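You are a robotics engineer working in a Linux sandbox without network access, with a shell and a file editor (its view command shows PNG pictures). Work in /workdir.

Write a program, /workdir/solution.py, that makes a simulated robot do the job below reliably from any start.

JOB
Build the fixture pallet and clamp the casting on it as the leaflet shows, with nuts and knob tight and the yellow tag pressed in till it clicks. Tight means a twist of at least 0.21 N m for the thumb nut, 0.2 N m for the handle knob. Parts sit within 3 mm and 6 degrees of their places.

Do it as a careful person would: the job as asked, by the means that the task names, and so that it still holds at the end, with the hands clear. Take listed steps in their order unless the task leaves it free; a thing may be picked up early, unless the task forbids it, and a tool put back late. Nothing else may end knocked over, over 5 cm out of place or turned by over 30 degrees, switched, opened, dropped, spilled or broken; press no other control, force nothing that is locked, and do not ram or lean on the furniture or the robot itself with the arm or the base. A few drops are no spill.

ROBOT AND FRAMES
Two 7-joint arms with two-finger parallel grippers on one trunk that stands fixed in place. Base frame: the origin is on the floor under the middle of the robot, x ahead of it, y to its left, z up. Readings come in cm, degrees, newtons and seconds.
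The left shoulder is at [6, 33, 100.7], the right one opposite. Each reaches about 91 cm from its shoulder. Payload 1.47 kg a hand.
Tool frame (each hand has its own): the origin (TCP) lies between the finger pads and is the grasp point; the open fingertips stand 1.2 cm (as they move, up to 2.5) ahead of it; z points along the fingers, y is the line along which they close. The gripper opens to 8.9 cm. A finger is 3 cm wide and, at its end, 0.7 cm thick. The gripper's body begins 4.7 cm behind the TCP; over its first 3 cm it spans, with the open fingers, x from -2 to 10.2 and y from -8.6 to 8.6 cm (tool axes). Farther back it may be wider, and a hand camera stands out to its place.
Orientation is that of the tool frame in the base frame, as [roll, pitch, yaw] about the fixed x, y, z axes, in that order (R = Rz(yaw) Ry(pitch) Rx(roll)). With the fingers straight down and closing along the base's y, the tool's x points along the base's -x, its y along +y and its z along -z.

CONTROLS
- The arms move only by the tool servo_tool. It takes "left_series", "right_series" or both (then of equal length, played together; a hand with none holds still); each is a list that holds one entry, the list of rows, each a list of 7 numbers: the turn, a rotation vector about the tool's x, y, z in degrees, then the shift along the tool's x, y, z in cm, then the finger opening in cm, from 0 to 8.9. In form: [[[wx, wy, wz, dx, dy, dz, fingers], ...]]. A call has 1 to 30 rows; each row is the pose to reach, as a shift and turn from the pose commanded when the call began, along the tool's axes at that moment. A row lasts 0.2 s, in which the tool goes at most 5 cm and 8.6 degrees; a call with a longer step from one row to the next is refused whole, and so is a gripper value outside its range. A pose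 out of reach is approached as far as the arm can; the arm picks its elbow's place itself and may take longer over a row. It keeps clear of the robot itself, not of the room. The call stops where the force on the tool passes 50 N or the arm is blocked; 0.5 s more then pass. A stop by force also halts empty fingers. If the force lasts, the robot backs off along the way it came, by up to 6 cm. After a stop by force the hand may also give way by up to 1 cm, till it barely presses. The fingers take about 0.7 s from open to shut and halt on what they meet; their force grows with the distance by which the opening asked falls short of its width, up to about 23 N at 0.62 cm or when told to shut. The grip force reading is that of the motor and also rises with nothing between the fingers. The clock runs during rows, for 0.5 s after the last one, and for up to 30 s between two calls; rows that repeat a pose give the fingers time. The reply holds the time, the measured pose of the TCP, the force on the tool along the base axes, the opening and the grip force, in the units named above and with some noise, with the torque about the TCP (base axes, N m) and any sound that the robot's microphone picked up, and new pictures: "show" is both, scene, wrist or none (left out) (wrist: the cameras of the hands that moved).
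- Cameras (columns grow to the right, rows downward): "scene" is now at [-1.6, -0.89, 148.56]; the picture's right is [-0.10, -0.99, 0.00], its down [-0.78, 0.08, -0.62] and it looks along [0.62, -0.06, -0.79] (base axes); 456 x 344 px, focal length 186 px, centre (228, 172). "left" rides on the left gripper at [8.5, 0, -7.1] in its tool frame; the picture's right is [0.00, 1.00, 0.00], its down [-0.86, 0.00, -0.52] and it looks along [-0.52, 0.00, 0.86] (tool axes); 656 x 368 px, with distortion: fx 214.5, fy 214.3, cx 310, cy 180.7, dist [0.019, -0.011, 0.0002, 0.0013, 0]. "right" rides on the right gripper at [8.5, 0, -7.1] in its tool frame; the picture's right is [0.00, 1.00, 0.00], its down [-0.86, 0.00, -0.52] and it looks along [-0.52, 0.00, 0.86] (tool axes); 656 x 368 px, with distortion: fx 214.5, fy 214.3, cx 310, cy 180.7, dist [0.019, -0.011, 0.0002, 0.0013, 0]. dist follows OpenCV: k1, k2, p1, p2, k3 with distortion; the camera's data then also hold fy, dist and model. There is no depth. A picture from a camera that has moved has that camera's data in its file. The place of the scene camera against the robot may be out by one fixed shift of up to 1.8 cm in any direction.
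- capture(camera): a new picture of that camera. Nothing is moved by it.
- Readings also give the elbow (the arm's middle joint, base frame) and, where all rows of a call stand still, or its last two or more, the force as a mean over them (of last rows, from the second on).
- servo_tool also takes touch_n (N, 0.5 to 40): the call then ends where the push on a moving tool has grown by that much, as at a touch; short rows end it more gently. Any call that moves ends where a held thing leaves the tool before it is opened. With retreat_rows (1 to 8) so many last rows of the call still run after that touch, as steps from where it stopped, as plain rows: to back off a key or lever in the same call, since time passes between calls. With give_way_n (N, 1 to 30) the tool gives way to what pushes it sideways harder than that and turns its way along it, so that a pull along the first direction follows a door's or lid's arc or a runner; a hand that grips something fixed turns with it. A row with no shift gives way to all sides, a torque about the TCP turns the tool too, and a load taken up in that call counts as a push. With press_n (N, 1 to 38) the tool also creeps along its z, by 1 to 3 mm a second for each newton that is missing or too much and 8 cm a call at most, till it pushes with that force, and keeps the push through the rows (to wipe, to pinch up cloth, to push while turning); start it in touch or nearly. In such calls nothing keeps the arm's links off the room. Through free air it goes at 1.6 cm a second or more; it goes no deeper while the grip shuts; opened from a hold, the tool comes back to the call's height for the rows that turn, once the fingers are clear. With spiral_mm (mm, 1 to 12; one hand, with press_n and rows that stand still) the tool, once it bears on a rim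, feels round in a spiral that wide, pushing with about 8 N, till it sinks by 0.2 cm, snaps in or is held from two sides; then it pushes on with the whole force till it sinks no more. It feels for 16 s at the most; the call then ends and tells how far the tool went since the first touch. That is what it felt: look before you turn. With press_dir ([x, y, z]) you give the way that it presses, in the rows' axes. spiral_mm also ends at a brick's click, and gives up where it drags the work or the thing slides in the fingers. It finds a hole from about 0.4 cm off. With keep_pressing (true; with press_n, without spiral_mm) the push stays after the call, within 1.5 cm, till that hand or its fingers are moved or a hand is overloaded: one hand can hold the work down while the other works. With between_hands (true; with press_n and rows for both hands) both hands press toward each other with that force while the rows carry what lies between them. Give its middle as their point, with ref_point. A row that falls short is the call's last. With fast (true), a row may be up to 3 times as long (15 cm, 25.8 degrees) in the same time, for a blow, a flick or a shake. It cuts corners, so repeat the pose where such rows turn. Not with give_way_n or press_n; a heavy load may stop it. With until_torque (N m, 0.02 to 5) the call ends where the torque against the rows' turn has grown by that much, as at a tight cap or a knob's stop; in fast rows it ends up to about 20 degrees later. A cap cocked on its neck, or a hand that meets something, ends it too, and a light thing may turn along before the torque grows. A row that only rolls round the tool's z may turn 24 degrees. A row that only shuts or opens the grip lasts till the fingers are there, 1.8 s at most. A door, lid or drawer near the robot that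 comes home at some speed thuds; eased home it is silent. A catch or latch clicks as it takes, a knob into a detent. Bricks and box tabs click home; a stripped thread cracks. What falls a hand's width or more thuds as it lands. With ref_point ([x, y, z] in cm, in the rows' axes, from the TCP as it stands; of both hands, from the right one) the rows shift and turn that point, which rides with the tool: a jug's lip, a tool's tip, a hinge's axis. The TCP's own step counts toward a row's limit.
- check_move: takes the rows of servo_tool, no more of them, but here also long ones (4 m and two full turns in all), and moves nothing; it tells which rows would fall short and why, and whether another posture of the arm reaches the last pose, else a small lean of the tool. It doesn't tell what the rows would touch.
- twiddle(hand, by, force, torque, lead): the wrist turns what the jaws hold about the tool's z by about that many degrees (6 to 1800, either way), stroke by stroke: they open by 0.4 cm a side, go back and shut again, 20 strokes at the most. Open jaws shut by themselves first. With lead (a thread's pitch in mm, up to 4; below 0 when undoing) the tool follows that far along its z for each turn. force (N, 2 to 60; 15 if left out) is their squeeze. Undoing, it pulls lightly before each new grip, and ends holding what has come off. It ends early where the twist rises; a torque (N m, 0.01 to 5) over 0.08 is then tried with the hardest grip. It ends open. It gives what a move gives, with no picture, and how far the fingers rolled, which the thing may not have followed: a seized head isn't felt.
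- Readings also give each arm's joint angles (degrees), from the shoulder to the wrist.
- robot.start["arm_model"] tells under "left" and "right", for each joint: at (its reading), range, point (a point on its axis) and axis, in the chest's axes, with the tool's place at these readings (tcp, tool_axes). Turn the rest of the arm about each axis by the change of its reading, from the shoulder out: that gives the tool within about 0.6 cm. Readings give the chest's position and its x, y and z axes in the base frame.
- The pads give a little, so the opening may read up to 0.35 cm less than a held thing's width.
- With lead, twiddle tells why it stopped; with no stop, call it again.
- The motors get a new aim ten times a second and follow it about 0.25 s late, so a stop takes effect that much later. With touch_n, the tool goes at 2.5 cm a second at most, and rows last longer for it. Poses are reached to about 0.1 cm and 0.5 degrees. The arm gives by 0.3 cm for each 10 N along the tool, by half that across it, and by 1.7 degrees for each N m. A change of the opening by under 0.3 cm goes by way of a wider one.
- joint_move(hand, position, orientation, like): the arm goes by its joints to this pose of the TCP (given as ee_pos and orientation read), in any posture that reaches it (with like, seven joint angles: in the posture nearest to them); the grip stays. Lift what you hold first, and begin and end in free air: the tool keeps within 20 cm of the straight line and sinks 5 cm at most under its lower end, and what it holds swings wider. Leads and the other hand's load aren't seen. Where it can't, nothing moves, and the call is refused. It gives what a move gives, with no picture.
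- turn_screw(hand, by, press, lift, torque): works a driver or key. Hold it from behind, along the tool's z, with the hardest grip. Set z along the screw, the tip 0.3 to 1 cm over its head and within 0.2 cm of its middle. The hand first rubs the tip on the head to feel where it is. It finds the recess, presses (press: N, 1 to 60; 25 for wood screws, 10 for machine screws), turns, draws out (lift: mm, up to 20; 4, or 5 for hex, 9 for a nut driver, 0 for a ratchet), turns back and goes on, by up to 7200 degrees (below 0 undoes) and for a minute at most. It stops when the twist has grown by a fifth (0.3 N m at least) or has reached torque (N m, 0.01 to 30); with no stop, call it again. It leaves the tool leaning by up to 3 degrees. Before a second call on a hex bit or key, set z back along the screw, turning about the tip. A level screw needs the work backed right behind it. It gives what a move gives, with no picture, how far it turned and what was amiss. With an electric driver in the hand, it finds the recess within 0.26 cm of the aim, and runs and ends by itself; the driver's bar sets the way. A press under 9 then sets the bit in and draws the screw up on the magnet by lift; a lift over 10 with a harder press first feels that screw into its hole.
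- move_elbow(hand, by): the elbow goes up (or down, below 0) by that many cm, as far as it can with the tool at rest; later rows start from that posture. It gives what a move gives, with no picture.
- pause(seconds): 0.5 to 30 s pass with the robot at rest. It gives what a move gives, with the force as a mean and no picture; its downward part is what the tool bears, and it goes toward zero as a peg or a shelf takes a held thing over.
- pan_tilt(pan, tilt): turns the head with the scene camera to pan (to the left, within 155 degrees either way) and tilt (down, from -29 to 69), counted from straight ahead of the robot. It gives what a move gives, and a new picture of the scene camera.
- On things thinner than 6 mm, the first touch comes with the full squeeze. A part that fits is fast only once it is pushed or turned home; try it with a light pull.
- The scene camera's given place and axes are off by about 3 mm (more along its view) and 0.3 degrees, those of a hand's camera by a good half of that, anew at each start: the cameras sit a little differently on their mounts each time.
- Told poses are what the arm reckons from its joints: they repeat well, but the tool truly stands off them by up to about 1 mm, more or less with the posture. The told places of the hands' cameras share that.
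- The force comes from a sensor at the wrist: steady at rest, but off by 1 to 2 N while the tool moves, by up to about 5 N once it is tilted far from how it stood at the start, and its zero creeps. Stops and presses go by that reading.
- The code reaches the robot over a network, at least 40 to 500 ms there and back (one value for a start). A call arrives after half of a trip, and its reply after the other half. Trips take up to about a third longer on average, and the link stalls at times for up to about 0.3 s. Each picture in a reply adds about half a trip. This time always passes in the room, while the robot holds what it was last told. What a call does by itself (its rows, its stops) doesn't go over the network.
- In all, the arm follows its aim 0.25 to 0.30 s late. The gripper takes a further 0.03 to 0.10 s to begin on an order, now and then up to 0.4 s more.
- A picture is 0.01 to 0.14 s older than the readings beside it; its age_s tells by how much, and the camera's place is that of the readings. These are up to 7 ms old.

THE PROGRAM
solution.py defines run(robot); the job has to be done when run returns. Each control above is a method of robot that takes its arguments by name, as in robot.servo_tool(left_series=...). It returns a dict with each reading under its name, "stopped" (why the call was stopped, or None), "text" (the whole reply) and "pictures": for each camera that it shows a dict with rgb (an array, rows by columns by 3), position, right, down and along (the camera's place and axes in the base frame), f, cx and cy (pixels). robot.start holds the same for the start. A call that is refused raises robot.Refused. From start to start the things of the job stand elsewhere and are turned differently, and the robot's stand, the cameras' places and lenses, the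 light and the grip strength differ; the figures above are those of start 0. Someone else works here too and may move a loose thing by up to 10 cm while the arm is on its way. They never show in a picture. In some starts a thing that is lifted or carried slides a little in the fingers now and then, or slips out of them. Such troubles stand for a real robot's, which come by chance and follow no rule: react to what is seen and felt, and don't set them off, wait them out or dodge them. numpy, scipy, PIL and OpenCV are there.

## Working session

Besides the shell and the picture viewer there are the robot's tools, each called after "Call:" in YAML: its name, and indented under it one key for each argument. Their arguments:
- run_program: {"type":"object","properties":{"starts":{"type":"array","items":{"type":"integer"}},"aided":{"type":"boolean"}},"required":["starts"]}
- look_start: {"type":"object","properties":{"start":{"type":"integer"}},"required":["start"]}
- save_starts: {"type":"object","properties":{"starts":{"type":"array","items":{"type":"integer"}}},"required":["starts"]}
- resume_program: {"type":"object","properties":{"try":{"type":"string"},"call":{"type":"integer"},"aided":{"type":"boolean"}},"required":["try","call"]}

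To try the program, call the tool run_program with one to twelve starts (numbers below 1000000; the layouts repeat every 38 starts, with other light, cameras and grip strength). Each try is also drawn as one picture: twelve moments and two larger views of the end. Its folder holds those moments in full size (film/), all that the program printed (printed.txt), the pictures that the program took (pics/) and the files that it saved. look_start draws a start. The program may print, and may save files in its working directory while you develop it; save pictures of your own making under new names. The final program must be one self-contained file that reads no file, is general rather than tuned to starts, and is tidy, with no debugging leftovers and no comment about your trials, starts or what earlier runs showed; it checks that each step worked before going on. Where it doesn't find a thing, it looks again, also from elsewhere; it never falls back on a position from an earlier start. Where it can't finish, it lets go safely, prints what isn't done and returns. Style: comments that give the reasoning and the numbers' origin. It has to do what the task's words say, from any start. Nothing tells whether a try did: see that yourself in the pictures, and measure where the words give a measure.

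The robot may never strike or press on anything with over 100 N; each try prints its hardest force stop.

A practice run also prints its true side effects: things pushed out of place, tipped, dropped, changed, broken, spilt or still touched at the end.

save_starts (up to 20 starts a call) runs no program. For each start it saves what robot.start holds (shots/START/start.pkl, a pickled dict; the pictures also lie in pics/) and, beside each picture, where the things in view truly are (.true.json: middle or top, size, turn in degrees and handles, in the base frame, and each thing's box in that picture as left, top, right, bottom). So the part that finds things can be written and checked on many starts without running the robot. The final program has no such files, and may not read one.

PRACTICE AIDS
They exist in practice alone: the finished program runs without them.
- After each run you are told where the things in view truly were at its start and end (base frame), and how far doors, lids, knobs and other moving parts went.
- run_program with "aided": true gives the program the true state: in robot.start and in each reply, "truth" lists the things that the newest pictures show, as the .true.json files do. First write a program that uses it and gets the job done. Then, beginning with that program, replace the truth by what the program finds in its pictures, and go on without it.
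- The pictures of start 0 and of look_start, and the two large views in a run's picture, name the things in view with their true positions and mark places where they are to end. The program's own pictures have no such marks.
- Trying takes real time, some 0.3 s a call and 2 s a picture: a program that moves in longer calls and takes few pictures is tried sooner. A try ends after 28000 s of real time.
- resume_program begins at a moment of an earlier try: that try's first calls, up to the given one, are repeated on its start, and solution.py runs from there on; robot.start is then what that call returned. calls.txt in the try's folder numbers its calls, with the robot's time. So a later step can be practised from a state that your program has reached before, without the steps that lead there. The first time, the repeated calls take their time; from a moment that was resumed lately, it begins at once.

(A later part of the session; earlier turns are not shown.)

```bash
cd /workdir; sed -n 1,340p src/8_job.py
```

```text
# ---------------------------------------------------------------- the leaflet's steps

class Step:
    """One part to fit: its seat in the pallet's frame, and how far above the seat it first meets its bush or stud."""

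    def __init__(self, shape, guide, bottom, yaw=0.0, hole=0.0):
        self.shape, self.entry = shape, guide[2] - bottom
        self.seat = pose((guide[0], guide[1], bottom - shape.low)) @ spin(Z, yaw) @ pose((-hole, 0, 0))
        self.screwed = shape in (NUT, KNOB)
        self.lift = max(self.entry, CLAMP_STUDS[0, 2] - bottom) + SLIDE     # it has to get over the clamp studs
        self.drop = 0.35 if shape is WASHER else 0.0        # the pads reach below a washer


# Each part's bottom is the top of the one under it. The far posts go first, while the near ones are not yet in the way.
STEPS = ([Step(POST, bush, -1.1) for bush in BUSHES[:4]]
         + [Step(TAG, BUSHES[5], -0.6), Step(DATUM, BUSHES[4], -1.1)]
         + [Step(PILLAR, CENTRE_STUD, 0), Step(SPIGOT, CENTRE_STUD, 4.6), Step(NUT, CENTRE_STUD, 7.5)]
         + [Step(BLOCK, HANDLE_STUD, TONGUE, 90), Step(KNOB, HANDLE_STUD, TONGUE + 2.2)]
         + [Step(SLEEVE, stud, 0) for stud in CLAMP_STUDS]
         + [Step(CASTING, CENTRE_STUD, 5.5, 90)]
         + [Step(FINGER, stud, 8.9, bearing(-stud), -1.1) for stud in CLAMP_STUDS]
         + [Step(WASHER, stud, 9.9) for stud in CLAMP_STUDS]
         + [Step(NUT, stud, 10.4) for stud in CLAMP_STUDS])

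# The survey: each camera's x and y from the pallet's middle, and the tool's lean and roll. The pictures overlap all
# over the table and show the pallet from three sides for the calibration.
SURVEY = {'left': [(-5, 46, 0, 0), (5, 44, 25, 0), (-5, 26, 0, 0), (6, 14, 20, 0), (-4, 2, 0, -80), (-4, 8, 0, 70),
                   (-10, 34, 0, 50), (-14, 42, 0, -20), (5, 34, 25, 0)],
          'right': [(-5, -50, 0, 0), (6, -50, 25, 0), (6, -33, 25, 0), (-5, -32, 0, 0), (-16, -42, 0, -50), (-5, -24, 0, 50),
                    (7, -14, 25, 0), (-6, -6, 0, -70), (-6, 0, 0, 80)]}
SIGHT = np.array([-0.515, 0, 0.857])    # where a hand's camera looks, in the tool frame
PITCH = 0.11                            # of the threads, as the nuts were seen to sink
TWIST = 0.3                             # N m: 0.21 is asked; the rest covers the torque sensor's error


class Job:
    def __init__(self, robot):
        self.robot, self.world, self.sounds = robot, None, []
        self.arms = {side: Arm(robot, side, self.sounds) for side in SIDES}
        self.at_seat = None     # the part that has been brought to the present step's seat

    # ---------------------------------------------------------------- getting about

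    def obstacles(self, *without):
        return Obstacles(self.world.heights(without))

    def above(self, arm, tool):
        """The pose over tool from which the hand, with what it holds, can travel freely."""
        load = apply(arm.hold, arm.held.shape.surface[::3]) if arm.held else None
        return raised(tool, self.obstacles().lifts(tool[None], arm.opening, load)[0])

    def travel(self, arm, goal, **options):
        """Takes a hand up, across and down to goal, once the other hand is out of the way."""
        for other in self.arms.values():
            if other is not arm and difference(other.at, PARKED[other.side])[0] > 3:
                self.fly(other, PARKED[other.side])
        self.fly(arm, goal, **options)
        if difference(arm.at, goal)[0] > 1:     # a joint has got to its end
            self.unwind(arm)
            self.fly(arm, goal, **options)

    def fly(self, arm, goal, **options):
        way = arm.way_to(goal)
        load = apply(arm.hold, arm.held.shape.surface[::3]) if arm.held else None
        need = way[:, 2, 3] + self.obstacles().lifts(way, arm.opening, load)
        # The way climbs gently and has a single crest, so that cutting its corners costs no clearance.
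        along = np.linalg.norm(way[:, :2, 3] - way[0, :2, 3], axis=1)
        need = (need - 0.6 * abs(along[:, None] - along)).max(1)
        way[:, 2, 3] = np.minimum(np.maximum.accumulate(need), np.maximum.accumulate(need[::-1])[::-1])
        pace = 0.55 if arm.held and arm.held.shape is CASTING else 1.0
        legs = [paced(leg, step * pace, 8 * pace) for leg, step in (([arm.at, way[0]], 3), (way, 4.5), ([way[-1], goal], 2.5))]
        arm.aim = arm.at
        # The last pose is held for a row: a picture is older than its readings.
        if follow({arm: np.concatenate(legs + [[goal]])}, **options)['stopped']:
            self.still_held(arm)
            raise Mishap(f'the {arm.side} hand was stopped on its way')

    def withdraw(self, arm):
        """Straight up into free air."""
        arm.line(self.above(arm, arm.aim))

    def unwind(self, arm):
        """The arms pick their elbows' places themselves, and over many moves the shoulder joints wind up against each other."""
        self.fly(arm, PARKED[arm.side])
        arm.relax()
        note('unwound', arm.side, arm.joints)  # dev

    # ---------------------------------------------------------------- looking

    def sweep(self, pallet):
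        """Both cameras' pictures of the whole table, from 29 cm above it."""
        views = {side: [] for side in SIDES}
        for stations in zip(*SURVEY.values()):
            paths = {}
            for (side, arm), (x, y, lean, roll) in zip(self.arms.items(), stations):
                eye = np.r_[pallet[:2, 3] + (x, y), 103]
                axes = reaching(side, eye, lean, roll)
                goals = pose(eye - axes @ CAMERA - np.outer(np.arange(30), unit((eye - SHOULDERS[side]) * (1, 1, 0))), axes)
                goal = goals[np.argmax(posture(side, goals)[0] < 62)]       # drawn in till it is within reach
                arm.aim, paths[arm] = arm.at, np.concatenate([paced(arm.way_to(goal)), [goal]])
            follow(paths, show='wrist')
            for side, arm in self.arms.items():
                views[side].append(arm.view())
        return views

    def survey(self):
        """Finds the pallet, the cameras' true mounts, the rack, the leaflet and the parts."""
        follow({arm: paced(arm.way_to(PARKED[side])) for side, arm in self.arms.items()})
        for pan in (0, 12, -12):
            scene = View(self.robot.pan_tilt(pan=pan, tilt=48)['pictures']['scene'])
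            rough = rough_pallet(scene)
            if rough is not None:
                views = self.sweep(rough)
                pallet, errors, sightings = calibrate(views, rough)
                if sightings >= 6:
                    break
        else:
            raise Mishap('the pallet is not to be seen')
        scene.told[:3, 3] += pallet[:3, 3] - rough[:3, 3]
        for side, arm in self.arms.items():
            arm.mount, arm.error = views[side][0].mount, errors[side]
            arm.read(arm.reply)
            for view in views[side]:
                view.told[:3, 3] -= arm.error
        views = views['left'] + views['right']
        self.world = World(pallet)
        self.world.find_rack(views)
        self.world.find_leaflet(views, scene)
        self.world.identify(self.world.things, views)
        note('survey', pallet[:3, 3], bearing(pallet[:3, 0]), errors, sightings, self.world)  # dev

    def survey_again(self):
        for arm in self.arms.values():
            self.fly(arm, PARKED[arm.side])
        views = sum(self.sweep(self.world.pallet).values(), [])
        self.world.find_rack(views)
        self.world.identify([thing for thing in self.world.loose() if thing is not self.at_seat and not thing.perched], views)
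        note('survey again', self.world)  # dev

    def look_at(self, place, seen=(), distance=17):
        """A picture of a place, from a side that differs from those already seen."""
        choices, obstacles = [], self.obstacles()
        lean, roll = grid((0, 20, 40), np.arange(-150, 151, 30)).T
        for side, arm in self.arms.items():
            axes = reaching(side, place, lean, roll)
            tools = pose(place - axes @ (CAMERA + distance * SIGHT), axes)
            tools = raised(tools, obstacles.lifts(tools, OPEN))
            eyes = apply(tools, [CAMERA])[:, 0]
            far, turned = difference(tools, arm.at)
            cost = strain(side, tools) + far / 25 + turned / 180 + np.linalg.norm(eyes - place, axis=1) / 8 \
                + np.interp(angle(eyes - place, Z), (10, 25, 35, 70), (2, 0, 0, 3))      # slanting views tell most
            cost += 4 * ramp(-np.min([angle(eyes - place, v.eye - place) for v in seen] + [np.full(len(eyes), 90)], 0), -45, 0)
            sight = place + (eyes - place)[:, None] * np.linspace(0.25, 0.9, 12)[:, None]
            cost += 3 * (sight[..., 2] < obstacles.top(sight, 0.8)).any(1)
            choices.append((cost.min(), side, tools[cost.argmin()]))
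        cost, side, tool = min(choices, key=lambda choice: choice[0])
        if not np.isfinite(cost):
            raise Mishap('a place is out of sight')
        self.travel(self.arms[side], tool, show='wrist')
        return self.arms[side].view()

    def seek(self, thing, place, views=()):
        """Looks for a thing that was moved or dropped near place; if it isn't there, all over the table."""
        views = [*views, self.look_at(place, views, 27)]
        self.world.identify([thing], views, place, 16)
        for _ in range(2):      # one picture doesn't tell which way up it lies
            note('seek', thing)  # dev
            seen = thing.merit > 0.7 * SURE[thing.shape]
            views.append(self.look_at(thing.place if seen else place, views, 19 if seen else 27))
            self.world.identify([thing], views, place, 16)
            note('sought', thing)  # dev
            [snap(f'sought {thing.merit:.2f}', thing.shape, thing.pose, v) for v in views[-2:] if thing.pose is not None]  # dev
            if seen and thing.merit > 0.75 * SURE[thing.shape]:
                return
        if thing.merit < 0.75 * SURE[thing.shape]:
            self.survey_again()

    def confirm(self, thing, view):
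        """Corrects a thing's pose from a close picture; one in doubt is also seen from another side."""
        world, shape, place = self.world, thing.shape, thing.place
        world.hide([view], world.others(thing))
        T, score = world.refine(shape, thing.pose, [view], 0.25)
        snap(f'look {score:.2f} was {thing.merit:.2f} {T[:3, 3] - place}', shape, T, view)  # dev
        stayed = np.linalg.norm(T[:3, 3] - place) < 0.7 and score > max(0.5 * thing.merit, 0.2)
        if stayed and (thing.checked or abs(T[2, 2]) > 0.999 and world.sure(Thing(shape, T, score + 0.08))):
            thing.pose, thing.checked = thing.pose if thing.leaning else T, True
        else:
            views = [view, self.look_at(place, [view])]
            world.identify([thing], views, place, 3)
            note('second look', thing)  # dev
            [snap(f'second {thing.merit:.2f}', shape, thing.pose, v) for v in views if thing.pose is not None]  # dev
            thing.checked = thing.merit > 0.55 * SURE[shape]
            if not thing.checked:
                world.blanks.append((shape, place))
                self.seek(thing, place, views)
        self.notice(view, thing)

    def notice(self, view, known):
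        """Follows up other loose things that the picture no longer shows where they were."""
        world = self.world
        for thing in world.others(known):
            if thing.placed or thing.perched or thing.shape is CASTING or np.linalg.norm(view.eye - thing.place) > 28:
                continue
            world.hide([view], world.others(thing))
            if view.sees(apply(thing.pose, thing.shape.surface[::5])).all() and \
                    world.refine(thing.shape, thing.pose, [view], 0.2)[1] < 0.3 * thing.merit:
                found = world.search(thing.shape, [view], world.others(thing), thing.place, 12, count=1)
                note('notice', thing, found[:1])  # dev
                if found and found[0].merit > 0.9 * SURE[thing.shape]:
                    thing.pose, thing.merit, thing.leaning, thing.checked = found[0].pose, found[0].merit, False, False

    def check_hold(self, arm, view):
        """Notices if the part has slid down or swung between the pads.

        The pose that it was gripped in is known better than one picture can tell, so only a clear change counts.
        """
        shape, start = arm.held.shape, arm.at @ arm.hold
        level = unit(np.cross(arm.at[:3, 1], Z))
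        axes = np.transpose([level, arm.at[:3, 1], np.cross(level, arm.at[:3, 1])])
        to_beat = max(fit(shape, start, [view], (0.06, 0.04, 0.08, 0, 1.5, 0), axes, 5, held=True)[1], 0.15) + 0.2
        slide, swing = grid(span(0, min(SLIDE, 2 * shape.radius), 0.25), np.arange(-30, 31, 5)).T
        poses = pose(arm.at[:3, 3]) @ spin(axes[:, 1], swing) @ pose(-arm.at[:3, 3]) @ raised(start, -slide)
        T, score = max((fit(shape, T, [view], (0.1, 0, 0.15, 0, 3, 0), axes, 6, held=True)
                        for T in poses[np.argsort(-merit(shape, poses, [view], 1.5, held=True))[:3]]), key=lambda r: r[1])
        pixels = np.hypot(*np.subtract(view.project(shape.surface, T), view.project(shape.surface, start))[:2]).max()
        snap(f'hold {to_beat - 0.2:.2f} other {score:.2f} {(T - start)[:3, 3] @ axes} {turn_of(T[:3, :3] @ start[:3, :3].T) @ axes[:, 1]:.0f} px {pixels:.0f}', shape, start, view, T)  # dev
        if score > to_beat and pixels > 3:
            note('slide')  # dev
            arm.hold = inverse(arm.at) @ T

    def bush_offset(self, view, seat):
        """The arm's error at this posture, from how the bushes near the seat appear shifted."""
        shifts, weights = [np.zeros(3)], [0.1]
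        for k, u, v in sight_bushes(view, self.world.pallet, 0.4):
            bush, ray = self.world.on_pallet(BUSHES[k]), view.pose[:3, :3] @ inverse(view.K) @ (u, v, 1)
            shifts.append(view.eye + ray * (bush[2] - view.eye[2]) / ray[2] - bush)
            weights.append(1 / (1 + np.linalg.norm((bush - seat[:3, 3])[:2]) / 3))
            note('  bush', k, shifts[-1], weights[-1])  # dev
        return np.average(shifts, 0, weights)

    # ---------------------------------------------------------------- taking and putting

    def fetch(self, planner, things):
        """Picks up the best of the things; returns the plan that it was picked up for."""
        looked = None
        for _ in range(9):
            things = [thing for thing in things if thing.pose is not None]
            if not things:
                raise Mishap(f'no {planner.shape.name} is to be seen')
            plan = planner.best(things)
            note('plan', plan)  # dev
            if plan.cost > LAST_RESORT and (any(map(self.move_aside, planner.in_the_way(things))) or self.drag(planner, things)):
                continue
            if not np.isfinite(plan.cost):
                raise Mishap(f'there is no way to grip the {planner.shape.name}')
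            arm, thing = self.arms[plan.side], plan.thing
            arm.opening = OPEN
            hover = self.above(arm, plan.grasp)
            far, turned = difference(arm.at, hover)
            # A picture from where the hand now is cancels most of the arm's and the camera's errors.
            if looked == (thing, arm) and (thing.checked or thing.perched) and far < 6 and turned < 35:
                self.pick(arm, plan)
                return plan
            self.travel(arm, hover, show='wrist')
            if not thing.perched:
                self.confirm(thing, arm.view())
            looked = thing, arm
            things = [thing] if thing.checked or thing.perched else self.world.loose(thing.shape)
        raise Mishap(f'the {planner.shape.name} does not hold still in the pictures')

    def move_aside(self, thing):
        """Puts a thing on a spot where it is out of the way; tells whether there was a way to."""
        planner = Planner(self.world, self.arms, thing.shape)
        possible = planner.best([thing]).cost < LAST_RESORT
        note('aside', thing, possible)  # dev
        if possible:
            self.set_down(self.fetch(planner, [thing]))
        return possible

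    def press(self, arm, tool, force):
        """Brings the shut fingertips down on something that they meet at the pose tool."""
        arm.opening = 0
        self.travel(arm, raised(tool, 3))
        arm.settle(raised(tool, 3))
        arm.lower(tool[2, 3] - 0.8 - 0.05 * force, force, tool[2, 3])

    def drag(self, planner, things):
        """Slides one of the things into the open; tells whether there was a way to."""
        stuck = [thing for thing in things if planner.at_start(thing)[1].min() > LAST_RESORT]
        cost, thing, arm, tool, shift = min((way for thing in stuck for way in planner.drags(thing)),
                                            key=lambda way: way[0], default=[np.inf] * 5)
        note('drag', cost, thing, shift)  # dev
        if cost > LAST_RESORT:
            return False
        self.press(arm, tool, 4)
        follow({arm: paced([arm.aim, pose(shift) @ arm.aim], 0.5)}, press_n=4, press_dir=(-arm.aim[2, :3]).tolist())
        arm.aim = arm.at
        self.let_go(arm)
        self.seek(thing, thing.place + shift / 2)
        return True

    def clear_round(self):
        """The sleeves and the casting will stand in the fingers' way, so what lies close by the pallet is moved first."""
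        world = self.world
        coming = [Thing(step.shape, world.pallet @ step.seat) for step in STEPS if step.shape in (SLEEVE, CASTING)]
        for thing in world.loose(FINGER) + world.loose(WASHER) + world.loose(NUT):
            if thing.pose is not None and np.linalg.norm(thing.place - world.pallet[:3, 3]) < 22:
                planner, gone = Planner(world, self.arms, thing.shape), world.loose(SLEEVE) + world.loose(CASTING)
                now, later = planner.at_start(thing)[1].min(), planner.at_start(thing, gone, coming)[1].min()
                if later > min(now + 1, 4.5):
                    self.set_down(self.fetch(planner, [thing]))

    def pick(self, arm, plan):
        thing, grasp, width = plan.thing, plan.grasp, plan.width
        # As wide as there is room for: the closing fingers then make up for an error in the part's place.
        others, openings = self.obstacles(thing), np.minimum(width + CLEARANCE * np.array([7, 4, 2]), OPEN)
        arm.opening = next((opening for opening in openings if others.admit(grasp, width, opening)), openings[-1])
        # Quickly to 1 cm over whatever stands near the fingers, and from there by feel.
        near = raised(grasp, 1 - min(self.obstacles().room(grasp[None], hand_points(width, OPEN)[0], 1.6)[0], -1))
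        over = raised(near, max(arm.at[2, 3] - near[2, 3], 0))
        arm.aim, thing.checked, thing.perched = arm.at, False, False
        follow({arm: np.concatenate([paced([arm.at, over]), [over], paced([over, near], 2.5)])})
        arm.settle(near)
        if arm.lower(grasp[2, 3] + 0.08, 7) > 0.3:
            raise Mishap(f'the fingers met something on the way to the {thing.shape.name}')
        arm.grip(0)
        error = inverse(arm.at) @ grasp
        note('gripped', arm.gap, error[:3, 3], turn_of(error[:3, :3]))  # dev
        if not -0.4 < arm.gap - width < 0.3:
            self.world.blanks += [(thing.shape, thing.place)] * int(arm.gap < width - 1)
            arm.grip(min(max(width, arm.gap) + 2 * CLEARANCE, OPEN))
            raise Mishap(f'the fingers did not close well on the {thing.shape.name}')
        # The pads centre the part along the closing line and leave it as it lay in their plane.
        arm.hold = pose(error[:3, 3] * (1, 0, 1), turn(turn_of(error[:3, :3]) * Y)) @ plan.hold
        if thing.shape is CASTING:
            arm.hold = arm.hold @ inverse(SAGGING)
        arm.held, arm.width, thing.pose = thing, float(arm.gap), None
        # Slowly at first, since it may be on a pin or in a hole.
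```

```bash
cd /workdir; sed -n 341,700p src/8_job.py
```

```text
        arm.line(raised(arm.aim, {SLEEVE: 4, CASTING: 7}.get(thing.shape, 1.5)), 1.0)

    def still_held(self, arm):
        if arm.held and abs(arm.gap - arm.width) > 0.35:
            raise Mishap(f'the {arm.held.shape.name} slipped from the fingers')

    def carry(self, arm, goal, height):
        """Brings the held part to that height over goal and sees how it sits in the fingers now."""
        self.still_held(arm)
        self.travel(arm, raised(goal, height) @ inverse(arm.hold), show='wrist')
        self.still_held(arm)
        view = arm.view()
        if arm.held.shape is not CASTING:
            self.check_hold(arm, view)
            return view
        for reach in (0.7, 0.2):        # its sag changes as the hand leans to level it
            T, score = fit(CASTING, arm.at @ arm.hold, [view], np.array([1, 1, 1, 6, 6, 4]) * reach, rounds=12)
            snap(f'casting {score:.2f} {(T - arm.at @ arm.hold)[:3, 3]} {turn_of(T[:3, :3] @ (arm.at @ arm.hold)[:3, :3].T)}', CASTING, T, view)  # dev
            if score < 0.3:
                raise Mishap('the casting is not seen well in the hand')
            arm.hold = inverse(arm.at) @ T
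            arm.aim = arm.at
            arm.line(raised(goal, height if reach > 0.5 else 4.5) @ inverse(arm.hold), 1.0, 2.5)
            arm.grip(0, show='wrist')
            view = arm.view()
        arm.hold = inverse(arm.at) @ fit(CASTING, arm.at @ arm.hold, [view], (0.15, 0.15, 0.15, 1, 1, 1), rounds=10)[0]
        return view

    def let_go(self, arm, **options):
        arm.held = None
        arm.grip(min(arm.gap + 2 * CLEARANCE + 0.1, OPEN))
        self.withdraw(arm)
        arm.grip(OPEN, **options)

    def poise(self, arm, goal, height):
        """Lines the held part up over goal, at least that high; returns the tool's pose with the part at goal."""
        tool = goal @ inverse(arm.hold)
        arm.settle(raised(tool, max(arm.at[2, 3] - tool[2, 3], height)))
        return tool

    def set_down(self, plan):
        """Puts the held part on a free spot, to be gripped anew."""
        arm, thing = self.arms[plan.side], plan.thing
        self.carry(arm, plan.goal, SLIDE)
        height = self.poise(arm, plan.goal, 1)[2, 3]
        arm.lower(height - 0.3, 4, height)
        thing.pose = self.world.settled(thing.shape, pose((arm.at @ arm.hold)[None, :3, 3], plan.goal[:3, :3]))[0]
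        thing.leaning, thing.moved = False, True
        self.let_go(arm)

    def insert(self, arm, step, seat):
        """Lowers the held part into its bush or onto its stud; tells whether it was felt to go all the way."""
        height = self.poise(arm, seat, step.entry + 1)[2, 3]
        # A nut gets only as far as the thread's start, 0.15 to 0.5 past the stud's tip.
        home = step.entry - 0.15 if step.screwed else 0.22
        left = arm.lower(height + step.drop, 5, height + step.entry)
        note(f'  insert left {left:.2f} of {step.entry:.2f}', (arm.at - seat @ inverse(arm.hold))[:2, 3], arm.force)  # dev
        self.still_held(arm)
        if left > home:
            guided = arm.feel_round()
            left = arm.lower(height + step.drop, 8)
            note(f'  spiral {guided} left {left:.2f}', (arm.at - seat @ inverse(arm.hold))[:2, 3], arm.force)  # dev
            self.still_held(arm)
            if not (guided or step.screwed or left + step.drop < step.entry - 0.35):
                raise Mishap(f'the {step.shape.name} does not go in')
        return left <= home

    def snapped(self):
        return self.sounds[-1:] == ['snap']

    def click(self, tag):
        """Presses on the tag's top till it is heard to snap in. In a grip, it rather slides between the pads."""
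        for force in (12, 20, 28):
            cost, arm, tool = touching(tag.place[None] + TAG.high * Z, self.obstacles(tag), self.arms)
            if not self.snapped() and np.isfinite(cost):
                self.press(arm, tool, force)
                note('  press', force, self.sounds, arm.at[2, 3] - tool[2, 3])  # dev
                self.let_go(arm)
        if not self.snapped():
            raise Mishap('the tag does not click')

    # ---------------------------------------------------------------- screwing

    def start_thread(self, arm):
        """Turns the held nut with a light push till a pull shows that the thread has caught."""
        for _ in range(4):
            middle = (arm.at @ arm.hold)[:3, 3]
            arc = pose(middle) @ spin(Z, -np.arange(10, 201, 10)) @ pose(-middle) @ arm.aim
            free = strain(arm.side, arc) + self.obstacles().cost(arc, arm.width) < LAST_RESORT
            degrees = max(10 * np.argmin(np.r_[free, False]), 50)
            arm.line(raised(arm.aim, -0.2))         # 4 N, by the arm's give
            turned, _ = arm.swivel(middle, degrees, PITCH * degrees / 360, until_torque=0.15)
            arm.line(raised(arm.aim, 0.2))
            before = arm.at[2, 3]
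            arm.line(raised(arm.aim, 0.3))
            note(f'  thread turned {turned:.0f} rise {arm.at[2, 3] - before:.2f}', arm.force)  # dev
            self.still_held(arm)
            if arm.at[2, 3] - before < 0.17:
                arm.line(raised(arm.aim, -0.3))
                return
            arm.swivel(middle, -turned)
            arm.lower(arm.at[2, 3] - 1, 4, arm.at[2, 3] - 0.3)
            arm.feel_round()
            arm.line(raised(arm.aim, 0.1))
            arm.lower(arm.at[2, 3] - 1, 4, arm.at[2, 3] - 0.3)
        raise Mishap(f'the {arm.held.shape.name} does not take the thread')

    def screwing_grip(self, thing, seat):
        """The hand, its pose at the seat and the stroke that turn a nut fastest."""
        holds, _, costs = grips(thing.shape)
        poses = variants(thing.shape, seat)
        centred = np.linalg.norm(np.cross(holds[:, :3, 3] - Z * np.mean(HANDLES[thing.shape][0][2:]), holds[:, :3, 2]), axis=1) < 0.6
        table = handling(thing.shape, poses, self.obstacles(thing), 1.5, centred)
        stroke = 15 * room_to_turn(table)
        straight = (holds[:, 2, 2] < -0.999) & (abs(holds[:, 0, 3]) < 0.01)
        seconds = 360 * (0.4 / np.where(straight, 24, 8) + 4 / np.maximum(stroke, 1))       # for one turn
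        far = np.array([difference(seat, arm.at)[0] for arm in self.arms.values()])
        cost = seconds / 8 + 0.3 * table + 2 * costs + far[:, None, None] / 25
        k, p, g = np.unravel_index(cost.argmin(), cost.shape)
        if not np.isfinite(cost.min()) or stroke[k, p, g] < 30:
            raise Mishap(f'there is no room to turn the {thing.shape.name}')
        return self.arms[SIDES[k]], poses[p] @ holds[g], stroke[k, p, g]

    def stroke(self, arm, middle, degrees):
        """Turns the gripped nut, fast while it runs freely. Returns how far it got and whether it is tight.

        A slow turn ends where the twist has grown by TWIST, or the pads slip under nearly as much. The hand gives way
        a little at a stop, so this is done till enough twist is still to be read afterwards, or four times.
        """
        idle, twists = arm.twist(middle), []
        turned, stopped = arm.swivel(middle, degrees, until_torque=0.12)
        note(f'  stroke {turned:.0f} {stopped}', arm.force, arm.torque)  # dev
        while stopped and degrees - turned > 10:
            more, stopped = arm.swivel(middle, min(degrees - turned, 120), pace=5, until_torque=TWIST)
            note(f'   slow +{more:.0f} {stopped} twist {arm.twist(middle) - idle:.2f}', arm.force, arm.torque)  # dev
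            turned, twists = turned + more, twists + [abs(arm.twist(middle) - idle)]
            stopped |= twists[-1] > 0.8 * TWIST
            if stopped and len(twists) >= (2 if max(twists) > 0.75 * TWIST else 4):
                return turned, True
        return turned, False

    def tighten(self, thing, seat):
        """Runs a nut down its thread, stroke by stroke, till it is tight."""
        middle, width = thing.place.copy(), HANDLES[thing.shape][0][1]
        arm, tool, degrees = self.screwing_grip(thing, pose((*middle[:2], seat[2, 3])))
        tool_height = tool[2, 3] - seat[2, 3]       # over the nut's middle
        note('screwing', arm.side, degrees, angle(tool[:3, 2], -Z))  # dev
        opening = arm.opening = width + 2 * CLEARANCE + 0.1
        over = raised(tool, middle[2] - seat[2, 3] + 2)
        self.travel(arm, over)
        arm.settle(over)
        if arm.lower(middle[2] + tool_height + 0.08, 7) > 0.3:
            raise Mishap(f'the fingers met something on the way to the {thing.shape.name}')
        arm.aim = pose((*tool[:2, 3], arm.aim[2, 3]), tool[:3, :3])
        for total in range(0, 14 * 360, degrees):       # the longest thread has 10 turns
            arm.grip(0)
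            if abs(arm.gap - width) > 0.35:
                raise Mishap(f'the {thing.shape.name} is not on its stud')
            if not total:       # in case the thread has yet to catch
                arm.line(raised(arm.aim, -0.15))
            turned, tight = self.stroke(arm, middle, degrees)
            if tight:
                thing.pose = seat
                return self.let_go(arm)
            arm.grip(opening)
            arm.swivel(middle, -turned)
            thing.pose = raised(thing.pose, -min(PITCH * turned / 360, thing.place[2] - seat[2, 3]))
            if (lag := arm.aim[2, 3] - tool_height - thing.place[2]) > 0.25:
                arm.line(raised(arm.aim, -lag))
        arm.grip(0)     # it has not taken the thread, so it is lifted off again
        arm.held, arm.hold, thing.pose = thing, inverse(arm.at) @ thing.pose, None
        raise Mishap(f'the {thing.shape.name} does not get tight')

    # ---------------------------------------------------------------- the job

    def inspect(self, step, seat, view, felt):
        """Makes sure from pictures that the part is on its seat, or a nut on its stud; if not, it counts as loose again.

        The pictures tell heights only to 0.5 cm. So if it was felt to go home, it takes more to doubt that.
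        """
        world, shape, thing, views = self.world, step.shape, self.at_seat, [view]
        reckoned, thing.pose = thing.pose, None
        while True:
            world.hide(views, [other for other in world.others() if other.place[2] > seat[2, 3]
                               or np.linalg.norm((other.place - seat[:3, 3])[:2]) > 3])
            reach = (0.06, 0.06, 0.2, 0, 0, 0 if shape.round else 3)
            T, score = max((fit(shape, raised(seat, up), views, reach, rounds=6) for up in span(0, step.entry, 0.8)),
                           key=lambda result: result[1] - (0.15 if felt else 0.03) * (result[0][2, 3] > seat[2, 3] + 0.5))
            proud = T[2, 3] > seat[2, 3] + 0.5
            snap(f'seated {score:.2f} {(T - seat)[:3, 3]} {difference(T, seat)[1]:.1f} felt {felt}', shape, T, views[-1], seat)  # dev
            if len(views) == 2 or felt and not proud and score > 0.55 * SURE[shape]:
                break
            views.append(self.look_at(seat[:3, 3], views))
        self.at_seat = None
        if score > (0.8 if felt and proud else 0.4) * SURE[shape]:
            if proud and not step.screwed or shape is TAG and not (felt or self.snapped()):
                thing.pose, thing.perched = T, True
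                return
        elif felt:
            world.identify([thing], views, seat[:3, 3], 12)
            if thing.merit > 0.9 * SURE[shape] and np.linalg.norm((thing.place - seat[:3, 3])[:2]) > 1:
                return
        else:
            self.seek(thing, seat[:3, 3], views)
            if thing.pose is not None:
                return
        self.at_seat, thing.pose = thing, reckoned

    def bring(self, step, seat):
        """Fetches a part for the step, puts it on its seat and lets go; a nut is left with its thread caught."""
        world, planner = self.world, Planner(self.world, self.arms, step.shape, step)
        things = world.loose(step.shape)
        if all(thing.pose is None for thing in things):
            self.survey_again()
        # One that has fallen on the pallet goes first.
        things = [thing for thing in things if thing.pose is not None and world.floor(thing.place) > PLATE - 1][:1] or things
        for _ in range(5):
            plan = self.fetch(planner, things)
            if plan.final:
                break
            self.set_down(plan)
            things = [plan.thing]
        else:
            raise Mishap(f'the {step.shape.name} does not come to lie well')
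        arm, thing, goal = self.arms[plan.side], plan.thing, raised(plan.goal, -step.drop)
        view = self.carry(arm, goal, 7.5 if step.shape is CASTING else step.entry + SLIDE)
        if step.shape in (POST, TAG, DATUM):
            goal = pose(self.bush_offset(view, goal)) @ goal
        self.at_seat, thing.pose = thing, None
        felt = self.insert(arm, step, goal)
        if step.screwed:
            self.start_thread(arm)
            thing.pose, arm.held = pose((*(arm.at @ arm.hold)[:2, 3], seat[2, 3] + step.entry - 0.4)), None
            arm.grip(arm.gap + 2 * CLEARANCE + 0.1)
            return
        if step.shape is TAG:
            arm.lower(arm.at[2, 3] - 1.2, 10)
        thing.pose = seat
        self.let_go(arm, show='wrist')
        self.inspect(step, seat, arm.view(), felt or step.shape is TAG)
        if not self.at_seat:
            raise Mishap(f'the {step.shape.name} is not on its seat')

    def fit_part(self, step):
        """One step of the leaflet. After a mishap at the seat it first sees how far the part got."""
        seat = self.world.pallet @ step.seat
        for arm in self.arms.values():
            if max(abs(arm.joints[[0, 2, 4]])) > 100:
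                self.unwind(arm)
        if self.at_seat:
            if self.at_seat.pose is None:       # it slipped from the fingers there
                self.at_seat.pose = raised(seat, (step.entry - 0.3) * step.screwed)
            self.inspect(step, seat, self.look_at(seat[:3, 3]), False)
        if not self.at_seat:
            if step.shape in (SLEEVE, CASTING):
                self.clear_round()
            self.bring(step, seat)
        if step.screwed:
            self.tighten(self.at_seat, seat)
        if step.shape is TAG:
            self.click(self.at_seat)
        self.at_seat.placed, self.at_seat = True, None

    def free_hands(self):
        """The hands go up and put down what they hold. Returns what has to be looked for, and where."""
        doubtful = []
        for arm in self.arms.values():
            arm.aim, thing = arm.at, arm.held
            if not thing and arm.opening == 0:
                self.let_go(arm)
            self.withdraw(arm)
            if thing and arm.gap > 0.4:
                arm.width, self.at_seat = float(arm.gap), None
                self.put_aside(arm)
            if thing and thing is not self.at_seat:
                doubtful.append((thing, np.r_[arm.at[:2, 3], TABLE + 2]))
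            arm.held = None
            arm.grip(OPEN)
        return doubtful

    def put_aside(self, arm):
        """Sets the held part down in the attitude that it has, on the handiest free spot."""
        thing, now = arm.held, arm.at @ arm.hold
        spots = np.reshape(Planner(self.world, self.arms, thing.shape).spots(thing, 20)[0], (-1, 1, 3))
        goals = pose(spots, turn(np.outer(np.arange(0, 360, 30), Z)) @ now[:3, :3]).reshape(-1, 4, 4)
        goals = self.world.settled(thing.shape, goals)
        tools = goals @ inverse(arm.hold)
        cost = strain(arm.side, tools) + strain(arm.side, raised(tools, 12)) + np.dot((1 / 30, 1 / 180), difference(tools, arm.at)) \
            + np.minimum(self.obstacles().cost(tools, arm.width), LAST_RESORT)
        self.set_down(Plan(0, thing, arm.side, now, 0, goals[cost.argmin()], False))

    def insist(self, step):
        for attempt in range(7):
            try:
                if attempt:
                    for thing, place in self.free_hands():
                        self.seek(thing, place)
                if attempt == 3:        # something that was moved unseen may be in the way
                    self.survey_again()
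                return self.fit_part(step)
            except (Mishap, self.robot.Refused) as mishap:
                print(f'{step.shape.name}: {mishap}')
                note('MISHAP', mishap)  # dev
        raise Mishap(f'the {step.shape.name} could not be fitted')

    def leave(self):
        for _ in range(3):
            with contextlib.suppress(Mishap, self.robot.Refused):
                if any(arm.opening < OPEN for arm in self.arms.values()):
                    self.free_hands()
                for arm in self.arms.values():
                    self.fly(arm, PARKED[arm.side])
                return


def run(robot):
    job, left = Job(robot), list(STEPS)
    begin(job, left)  # dev
    try:
        job.survey()
        while left:
            checkpoint(job, left[0])  # dev
            job.insist(left[0])
            left.pop(0)
    except (Mishap, robot.Refused) as mishap:
        print(f'Stopped: {mishap}. Not done:', ', '.join(step.shape.name for step in left))
    if job.world:
        job.leave()
```

```bash
cd /workdir; python dev/build.py; cat dev/v.py dev/t8.py; echo ------; cat dev/t12.py; echo -----; cat dev/s.py dev/rep.py dev/n.sh dev/c.sh
```

```text
2248 lines
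"""v.py run:k,k,k ... : prior green, fit magenta"""
from lib import *
ims=[]
for a in sys.argv[1:]:
    run,ks=a.split(':'); S=snaps(run)
    for k in ks.split(','):
        s=S[int(k)]; ims.append(label(draw2(s['shape'],[s['prior'],s['T']] if s['prior'] is not None else [s['T']],snapview(s)),f"{run[9:]}:{k} {s['text'][:34]}"))
mos(ims,'/tmp/v.png',min(5,len(ims)))
from lib import *
cv2.setNumThreads(1)
def one(run):
    views,scene,truth,P,err=calibrated(run); V=views['left']+views['right']
    W=World(P)
    if not os.path.exists(run+'/fix.pkl'):
        scene.told[:3,3]+=P[:3,3]-rough_pallet(scene)[:3,3]
        W.find_rack(V); s=W.find_leaflet(V,scene); pickle.dump((W.rack,W.leaflet),open(run+'/fix.pkl','wb'))
    W.rack,W.leaflet=pickle.load(open(run+'/fix.pkl','rb')); t=time.time()
    W.identify(W.things,V); n=run.split('start')[1]; out=f'{n} {time.time()-t:.0f}s'; last=None; ims=[]
    for th in sorted(W.things,key=lambda t:t.shape.name):
        if th.pose is None: out+=f' {th.shape.name[-4:]}:NONE'; continue
        tr=[x for x in truth if x['name']==th.shape.name and np.linalg.norm(th.place-x['centre'])<.5]; tilt=angle(th.pose[:3,2],Z)
        ok='?' if not tr else '' if min(abs(tr[0]['tilt']-tilt),abs(180-tr[0]['tilt']-tilt))<7 else f'!{tr[0]["tilt"]}'
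        if th.shape is CASTING and tr and abs(wrap(tr[0]['yaw']-bearing(th.pose[:3,0]),36))>2: ok+=f"yaw{wrap(tr[0]['yaw']-bearing(th.pose[:3,0]),36):.0f}"
        if th.shape is FINGER and tr and abs(wrap(tr[0]['yaw']-bearing(th.pose[:3,0])))>4: ok+=f"yaw{wrap(tr[0]['yaw']-bearing(th.pose[:3,0])):.0f}"
        if tilt>1 or th.merit<.8*SURE[th.shape] or ok.startswith(('!','y')):
            out+=f' {th.shape.name[-4:]}:{int(th.merit*100)}'+(f'@{tilt:.0f}' if tilt>1 else '')+'L'*th.leaning+ok
            ims.append(label(draw(th.shape,th.pose,min(V,key=lambda v:np.linalg.norm(v.eye-th.place)+50*(v.free[tuple(np.clip(np.int32(v.project([th.place])[1::-1]).ravel(),0,[367,655]))]==0)),size=150),f'{n} {th.merit:.2f} {tilt:.0f}{ok}'))
    for x in truth:
        if not any(th.pose is not None and th.shape.name==x['name'] and np.linalg.norm(th.place-x['centre'])<.5 for th in W.things): out+=f'\n   MISSED {x["name"]} {x["centre"]} {x["tilt"]}'
    pickle.dump([(th.shape.name,th.pose,th.merit,th.leaning) for th in W.things],open(run+'/found.pkl','wb'))
    return out,ims
if __name__=='__main__':
    from multiprocessing import Pool
    I=[]
    with Pool(2,maxtasksperchild=2) as p:
        for o,ims in p.imap(one,RUNS if len(sys.argv)<2 else [r for r in RUNS if r.split('start')[1] in sys.argv[1:]]): print(o,flush=True); I+=ims
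    mos(I,'/tmp/a.png',12)
------
"""offline planner test: plays the whole job on the survey data with ideal moves"""
from lib import *
cv2.setNumThreads(1)
class A: pass
def note(*a): pass
def one(run):
    views,scene,truth,P,err=calibrated(run); W=World(P); W.rack,W.leaflet=pickle.load(open(run+'/fix.pkl','rb'))
    for th,(n,T,m,l) in zip(W.things,pickle.load(open(run+'/found.pkl','rb'))): th.pose,th.merit,th.leaning=T,m,l
    arms={s:A() for s in SIDES}
    for s in SIDES: arms[s].at=PARKED[s]; arms[s].side=s
    J=Job.__new__(Job); J.world=W; J.arms=arms
    out=[f'{run.split("start")[1]} {P[0,3]:.0f},{P[1,3]:.0f}:']; t0=time.time(); worst=[0]; hops=[0]
    def show(p):
        a,b=angle(p.grasp[:3,2],-Z),angle((p.goal@inverse(p.hold))[:3,2],-Z); worst[0]=max(worst[0],p.cost,3.5*(max(a,b)>31))
        out.append(f'{p.side[0]}{p.cost:.1f}'+(f'[{a:.0f},{b:.0f}]' if a>1 or b>1 else ''))
    def aside(th):
        p=Planner(W,arms,th.shape).best([th]); out.append(f'<{th.shape.name.split()[-1][:4]} ')
        if p.cost<LAST_RESORT: show(p); th.pose=p.goal; th.leaning=False; th.moved=True; hops[0]+=1
        out.append('>'); worst[0]=9; return p.cost<LAST_RESORT
    def fetch(pl,things):
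        for _ in range(6):
            p=pl.best(things)
            if p.cost>LAST_RESORT:
                if any(aside(o) for o in pl.in_the_way(things)): continue
                c,th,arm,tool,shift=min((w for t in things if pl.at_start(t)[1].min()>LAST_RESORT for w in pl.drags(t)),key=lambda w:w[0],default=[np.inf]*5)
                if c<LAST_RESORT:
                    out.append(f'DRAG({c:.1f} {th.place[:2]} {shift[:2]} {arm.side[0]}@{angle(tool[:3,2],-Z):.0f})'); worst[0]=9
                    T=pose(shift)@th.pose
                    if th.leaning: T=W.settled(th.shape,pose(T[:3,3],turn(Z*bearing(T[:3,0])))[None])[0]
                    th.pose,th.leaning=T,False; continue
            break
        return p
    def set_down(p):
        out.append(f'<pre {p.thing.shape.name.split()[-1][:4]} '); worst[0]=9
        if np.isfinite(p.cost): show(p); p.thing.pose=p.goal; p.thing.leaning=False; p.thing.moved=True; hops[0]+=1
        else: out.append('INF')
        out.append('>')
    J.fetch,J.set_down=fetch,set_down
    for st in STEPS:
        seat=P@st.seat; pl=Planner(W,arms,st.shape,st)
        things=[t for t in W.loose(st.shape) if t.pose is not None]
        before=len(out); worst[0]=0; out.append(' '+st.shape.name.split()[-1][:4]+':')
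        if not things: out.append('NONE'); continue
        if st.shape in (SLEEVE,CASTING): J.clear_round()
        for hop in range(7):
            p=fetch(pl,things)
            if not np.isfinite(p.cost): worst[0]=9; out.append(f'INF(goal {pl.at_goal(())[1].min():.1f}, start {[round(float(pl.at_start(t)[1].min()),1) for t in things]} {[t.place.round(1).tolist() for t in things]})'); break
            show(p)
            p.thing.pose=p.goal if p.final else W.settled(st.shape,p.goal[None])[0]; p.thing.leaning=False; p.thing.moved=True; things=[p.thing]
            if p.final: break
            out.append('>'); hops[0]+=1
        p.thing.pose=seat; p.thing.placed=True
        if st.screwed:
            try:
                arm,tool,stroke=J.screwing_grip(p.thing,seat); out.append(f'({arm.side[0]}{stroke}@{angle(tool[:3,2],-Z):.0f})'); worst[0]=max(worst[0],3.5*(stroke<100))
            except Mishap as m: out.append('(NOSCREW)'); worst[0]=9
        if worst[0]<3.5: del out[before:]
    return ''.join(out)+f' hops {hops[0]} {time.time()-t0:.0f}s'
if __name__=='__main__':
    from multiprocessing import Pool
    with Pool(2) as p:
        for o in p.imap(one,RUNS if len(sys.argv)<2 else [r for r in RUNS if r.split('start')[1] in sys.argv[1:]]): print(o)
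-----
"""compact summary of runs: s.py 013 [start]"""
import sys,glob,re
for d in sorted(glob.glob(f'/workdir/runs/{sys.argv[1]}_start{sys.argv[2] if len(sys.argv)>2 else "*"}')):
    print('##',d.split('/')[-1]); out=[];cur=None
    for l in open(d+'/notes.txt'):
        m=re.match(r'\[(\d+) (\d+)s cpu(\d+)\] +(.*)',l)
        if not m: continue
        n,t,_,x=m.groups(); t=int(t)
        if x.startswith('=== step') or x.startswith('END'):
            real=float(x.split()[-1])
            if cur: out.append(f"{cur['h']}@{cur['n']} {t-cur['t']}s/{real-cur['r']:.0f} "+re.sub(r'(p{4,})',lambda m:f'p*{len(m.group(1))} ',cur['e']))
            cur=dict(h=x.split()[2]+x.split()[-3][:4] if x[0]=='=' else '',t=t,n=n,e='',r=real)
        elif cur is None: continue
        elif x.startswith('gripped'): cur['e']+='G'
        elif x.startswith('insert'): cur['e']+='p'
        elif x.startswith('second look'): cur['e']+='2'
        elif x.startswith('thread'): cur['e']+='t'
        elif x.startswith('stroke'): cur['e']+='.'
        elif x.startswith('slide'): cur['e']+=' SLIDE '
        elif x.startswith('spiral'): cur['e']+='S'
        elif x.startswith('unwound'): cur['e']+='U'
        elif x.startswith('press'): cur['e']+='P'
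        elif x.startswith(('MISHAP','CRASH','REFUSED','the tag','seek','survey again','notice','drag','aside')): cur['e']+=f' <{n}:{x[:48]}> '
    print(' | '.join(out))
import glob
def rep(old,new):
    hits=[(f,open(f).read()) for f in sorted(glob.glob('/workdir/src/[0-9]*.py')) if old in open(f).read()]
    assert len(hits)==1 and hits[0][1].count(old)==1, ('NO UNIQUE MATCH',len(hits),old[:80])
    open(hits[0][0],'w').write(hits[0][1].replace(old,new))
#!/bin/bash
# n.sh run from to [pattern to drop]: notes of steps from..to
awk -v a="=== step $2 " -v b="=== step $(($3+1)) " 'index($0,a){p=1} index($0,b){p=0} p' /workdir/runs/$1/notes.txt | grep -v "^    <" | grep -v "${4:-stroke\|bush}" | sed 's/ cpu[0-9]*//; s/z\[-*0\. *-*0\. *1\.\] //; s/final //; s/-0\. /0 /g; s/0\. /0 /g; s/  */ /g; s/rest post/post/; s/thumb nut/nut/; s/clamp //; s/insert peck/peck/' | cut -c1-165
#!/bin/bash
# c.sh run from to: calls
sed -n "$2,$3p" /workdir/runs/$1/calls.log | sed "s/ real=[0-9]*//; s/_series//; s/servo_tool //; s/ j=\[[^]]*\]//; s/-0\.0\([],]\)/0\1/g; s/\.0\([],]\)/\1/g; s/,//g; s/'//g; s/rows last//; s/the force on the tool changed by as much as was asked/touch/; s/ (\(left\|right\) hand)//; s/stopped in row/STOP/" | cut -c1-${4:-210}
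```

```bash
cd /workdir/dev; time python t8.py 2>&1 | tail -60
```

```text
0 23s  nut:72@29L  nut:50@61  nut:49@90
1 19s nger:63@90
2 19s nger:69@23L
3 30s nger:59@153L  nut:43@90?
4 23s  nut:37@61
5 37s post:63@180? post:60@90
   MISSED rest post [68.0, -46.6, 75.1] 91
6 11s
7 19s
8 21s llar:73@90 post:47@90
9 14s llar:82@90 nger:59@28L
10 15s
11 33s llar:87@90 post:80@90 post:60@90
12 27s  nut:54@46L  nut:46@90
13 15s
14 16s
15 19s  nut:51@61
16 14s
17 21s post:57@90
18 22s nger:62@18L!0
19 20s tag:39@180!59
20 13s
21 36s post:56@90
22 34s post:50@90  nut:42@90
23 24s nger:74@154L post:71@90 post:58@90
24 23s llar:73@90 post:51@90
25 14s
26 13s
27 16s
28 19s llar:80@90
29 16s llar:82@90  nut:47@90?
30 13s
31 12s  nut:60@180
32 19s nger:49  nut:46@61
33 19s  nut:66@180
34 20s
35 20s  nut:68@24L
36 22s  nut:61@180
37 15s post:42@90
real	6m35.467s
user	12m43.784s
sys	0m9.625s
```

```bash
cd /workdir; ls runs; grep -h -i "slip\|left the\|leaves\|has left" runs/*/calls.log | sed 's/ j=\[[^]]*\]//' | cut -c1-420 | head -20; grep -c . runs/018*/calls.log
```

```text
002_start1
004_start0
005_start14
006_start14
007_start14
008_start0
008_start23
008_start32
008_start5
009_start14
010_start14
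011_start1
011_start11
011_start12
011_start21
011_start22
011_start24
011_start3
011_start33
011_start4
011_start6
011_start8
011_start9
012_start12
012_start23
012_start4
012_start8
013_start12
013_start23
013_start4
013_start8
014_start12
014_start23
014_start4
014_start8
015_start10
015_start13
015_start14
015_start15
015_start16
015_start17
015_start18
015_start19
015_start2
015_start20
015_start25
015_start7
016_start26
016_start27
016_start28
016_start29
016_start30
016_start31
016_start34
016_start35
016_start36
016_start37
017_start26
018_start0
018_start21
018_start36
018_start4
45 t=125.5 real=156 servo_tool {'right_series': '28rows last [-40.5, 7.0, -171.89, -5.2, -47.31, -11.5, 0.0]'} p=[57.85, -36.84, 89.38] o=[-179.2, 14.6, 2.6] F=[-0.2, 0.7, -0.7] T=[-0.03, -0.01, -0.02] gap=0.0 stopped in row 8 (right hand): the held thing left the tool; the commanded pose is now the measured one
73 t=187.7 real=229 servo_tool {'right_series': '23rows last [-29.73, -0.0, 52.12, -17.63, -43.27, -16.27, 0.0]', 'show': 'wrist'} p=[81.43, -27.44, 90.3] o=[-179.2, -28.6, 6.6] F=[0.1, 2.4, 2.1] T=[-0.18, 0.11, -0.07] gap=0.0  stopped in row 9 (right hand): the held thing left the tool; the commanded pose is now the measured one
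165 t=441.0 real=534 servo_tool {'right_series': '24rows last [60.0, 0.0, -103.92, -15.28, -23.82, -22.74, 0.0]', 'show': 'wrist'} p=[63.43, -21.45, 89.53] o=[177.8, -27.1, -36.2] F=[0.1, 0.2, 0.1] T=[-0.04, 0.03, -0.01] gap=0.0  stopped in row 9 (right hand): the held thing left the tool; the commanded pose is now the measured one
502 t=1232.7 real=2074 servo_tool {'right_series': '25rows last [0.97, -21.37, 99.14, -13.47, -11.15, -6.4, 0.0]', 'show': 'wrist'} p=[75.93, -22.7, 89.84] o=[-179.0, -13.7, 5.7] F=[0.0, 1.6, -0.5] T=[-0.23, 0.0, -0.06] gap=0.0  stopped in row 8 (right hand): the held thing left the tool; the commanded pose is now the measured one
runs/018_start0/calls.log:134
runs/018_start21/calls.log:556
runs/018_start36/calls.log:545
runs/018_start4/calls.log:897
```

```bash
cd /workdir; grep -H "MISHAP" runs/*/notes.txt | cut -c1-170 | tail -40; python dev/s.py 018 36
```

```text
runs/013_start23/notes.txt:[284 603s cpu43] MISHAP the left arm does not get there
runs/013_start23/notes.txt:[475 1022s cpu55] MISHAP the fingers did not close well on the casting
runs/013_start23/notes.txt:[484 1036s cpu56] MISHAP the fingers did not close well on the casting
runs/013_start23/notes.txt:    note('MISHAP', mishap)  # dev
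runs/013_start4/notes.txt:[45 126s cpu21] MISHAP the right hand was stopped on its way
runs/013_start4/notes.txt:[184 332s cpu26] MISHAP the tag does not go in
runs/013_start4/notes.txt:[189 341s cpu27] MISHAP there is no way to grip the tag
runs/013_start4/notes.txt:[193 345s cpu28] MISHAP there is no way to grip the tag
runs/013_start4/notes.txt:[197 349s cpu29] MISHAP there is no way to grip the tag
runs/013_start4/notes.txt:    note('MISHAP', mishap)  # dev
runs/013_start8/notes.txt:[131 267s cpu21] MISHAP the rest post does not go in
runs/013_start8/notes.txt:[477 999s cpu39] MISHAP the handle knob does not go in
runs/013_start8/notes.txt:[690 1552s cpu55] MISHAP the thumb nut does not take the thread
runs/014_start12/notes.txt:[327 775s cpu23] MISHAP the fingers did not close well on the handle block
runs/014_start23/notes.txt:[550 1256s cpu27] MISHAP the clamp finger does not go in
runs/014_start8/notes.txt:[402 1036s cpu25] MISHAP the right arm does not get there
runs/014_start8/notes.txt:[409 1047s cpu25] MISHAP the right arm does not get there
runs/014_start8/notes.txt:[416 1057s cpu26] MISHAP the right arm does not get there
runs/014_start8/notes.txt:[423 1068s cpu27] MISHAP the right arm does not get there
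runs/014_start8/notes.txt:[430 1078s cpu27] MISHAP the right arm does not get there
runs/018_start0/notes.txt:[73 188s cpu27] MISHAP the right hand was stopped on its way
runs/018_start0/notes.txt:[89 233s cpu28] MISHAP the tag does not go in
runs/018_start0/notes.txt:[105 264s cpu30] MISHAP the fingers did not close well on the tag
runs/018_start0/notes.txt:[120 300s cpu52] MISHAP there is no way to grip the tag
runs/018_start0/notes.txt:[124 326s cpu56] MISHAP there is no way to grip the tag
runs/018_start0/notes.txt:[128 332s cpu59] MISHAP there is no way to grip the tag
runs/018_start0/notes.txt:[132 339s cpu63] MISHAP there is no way to grip the tag
runs/018_start21/notes.txt:[104 300s cpu44] MISHAP the tag does not click
runs/018_start21/notes.txt:[185 468s cpu52] MISHAP the right arm does not get there
runs/018_start4/notes.txt:[95 278s cpu30] MISHAP the datum ball does not go in
runs/018_start4/notes.txt:[165 441s cpu37] MISHAP the right hand was stopped on its way
runs/018_start4/notes.txt:[303 754s cpu49] MISHAP the right arm does not get there
runs/018_start4/notes.txt:[502 1233s cpu78] MISHAP the right hand was stopped on its way
runs/018_start4/notes.txt:[552 1335s cpu79] MISHAP the thumb nut is not on its stud
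runs/018_start4/notes.txt:[566 1366s cpu80] MISHAP the thumb nut is not on its stud
runs/018_start4/notes.txt:[660 1580s cpu82] MISHAP the thumb nut does not get tight
runs/018_start4/notes.txt:[738 1748s cpu83] MISHAP the thumb nut does not get tight
runs/018_start4/notes.txt:[818 1924s cpu85] MISHAP the thumb nut does not get tight
runs/018_start4/notes.txt:[897 2101s cpu86] MISHAP the thumb nut does not get tight
runs/018_start4/notes.txt:    note('MISHAP', mishap)  # dev
## 018_start36
0post@11 52s/42 Gp | 1post@24 31s/33 Gp | 2post@36 28s/31 Gp | 3post@48 43s/43 Gp | 4tag@62 44s/50 GpPPP | 5ball@85 32s/29 Gp | 6pill@97 49s/60 GpS | 7spig@116 37s/45 UGp | 8nut@130 128s/267 Gpt....... | 9bloc@184 25s/44 Gp | 10knob@196 118s/263 Gpt....... | 11slee@250 147s/219  <250:drag 3.02 <clamp finger [43.04 -2.53 74.5 ] z[0.>  <258:seek <clamp finger [52.03 -3.13 74.5 ] z[0. 0. 1>  <258:drag 1.80 <clamp finger [52.03 -3.13 74.5 ] z[0.>  <267:seek <clamp finger [54.24 -1.64 74.5 ] z[0. 0. 1> GGGp | 12slee@305 38s/68 Gp | 13cast@320 38s/55 Gp | 14fing@337 30s/47 Gp | 15fing@350 35s/55 Gp | 16wash@364 37s/49 Gp | 17wash@378 34s/49 GpS | 18nut@394 130s/379 2Gpt....... | 19nut@451 224s/564 G2G2Gpt........
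```

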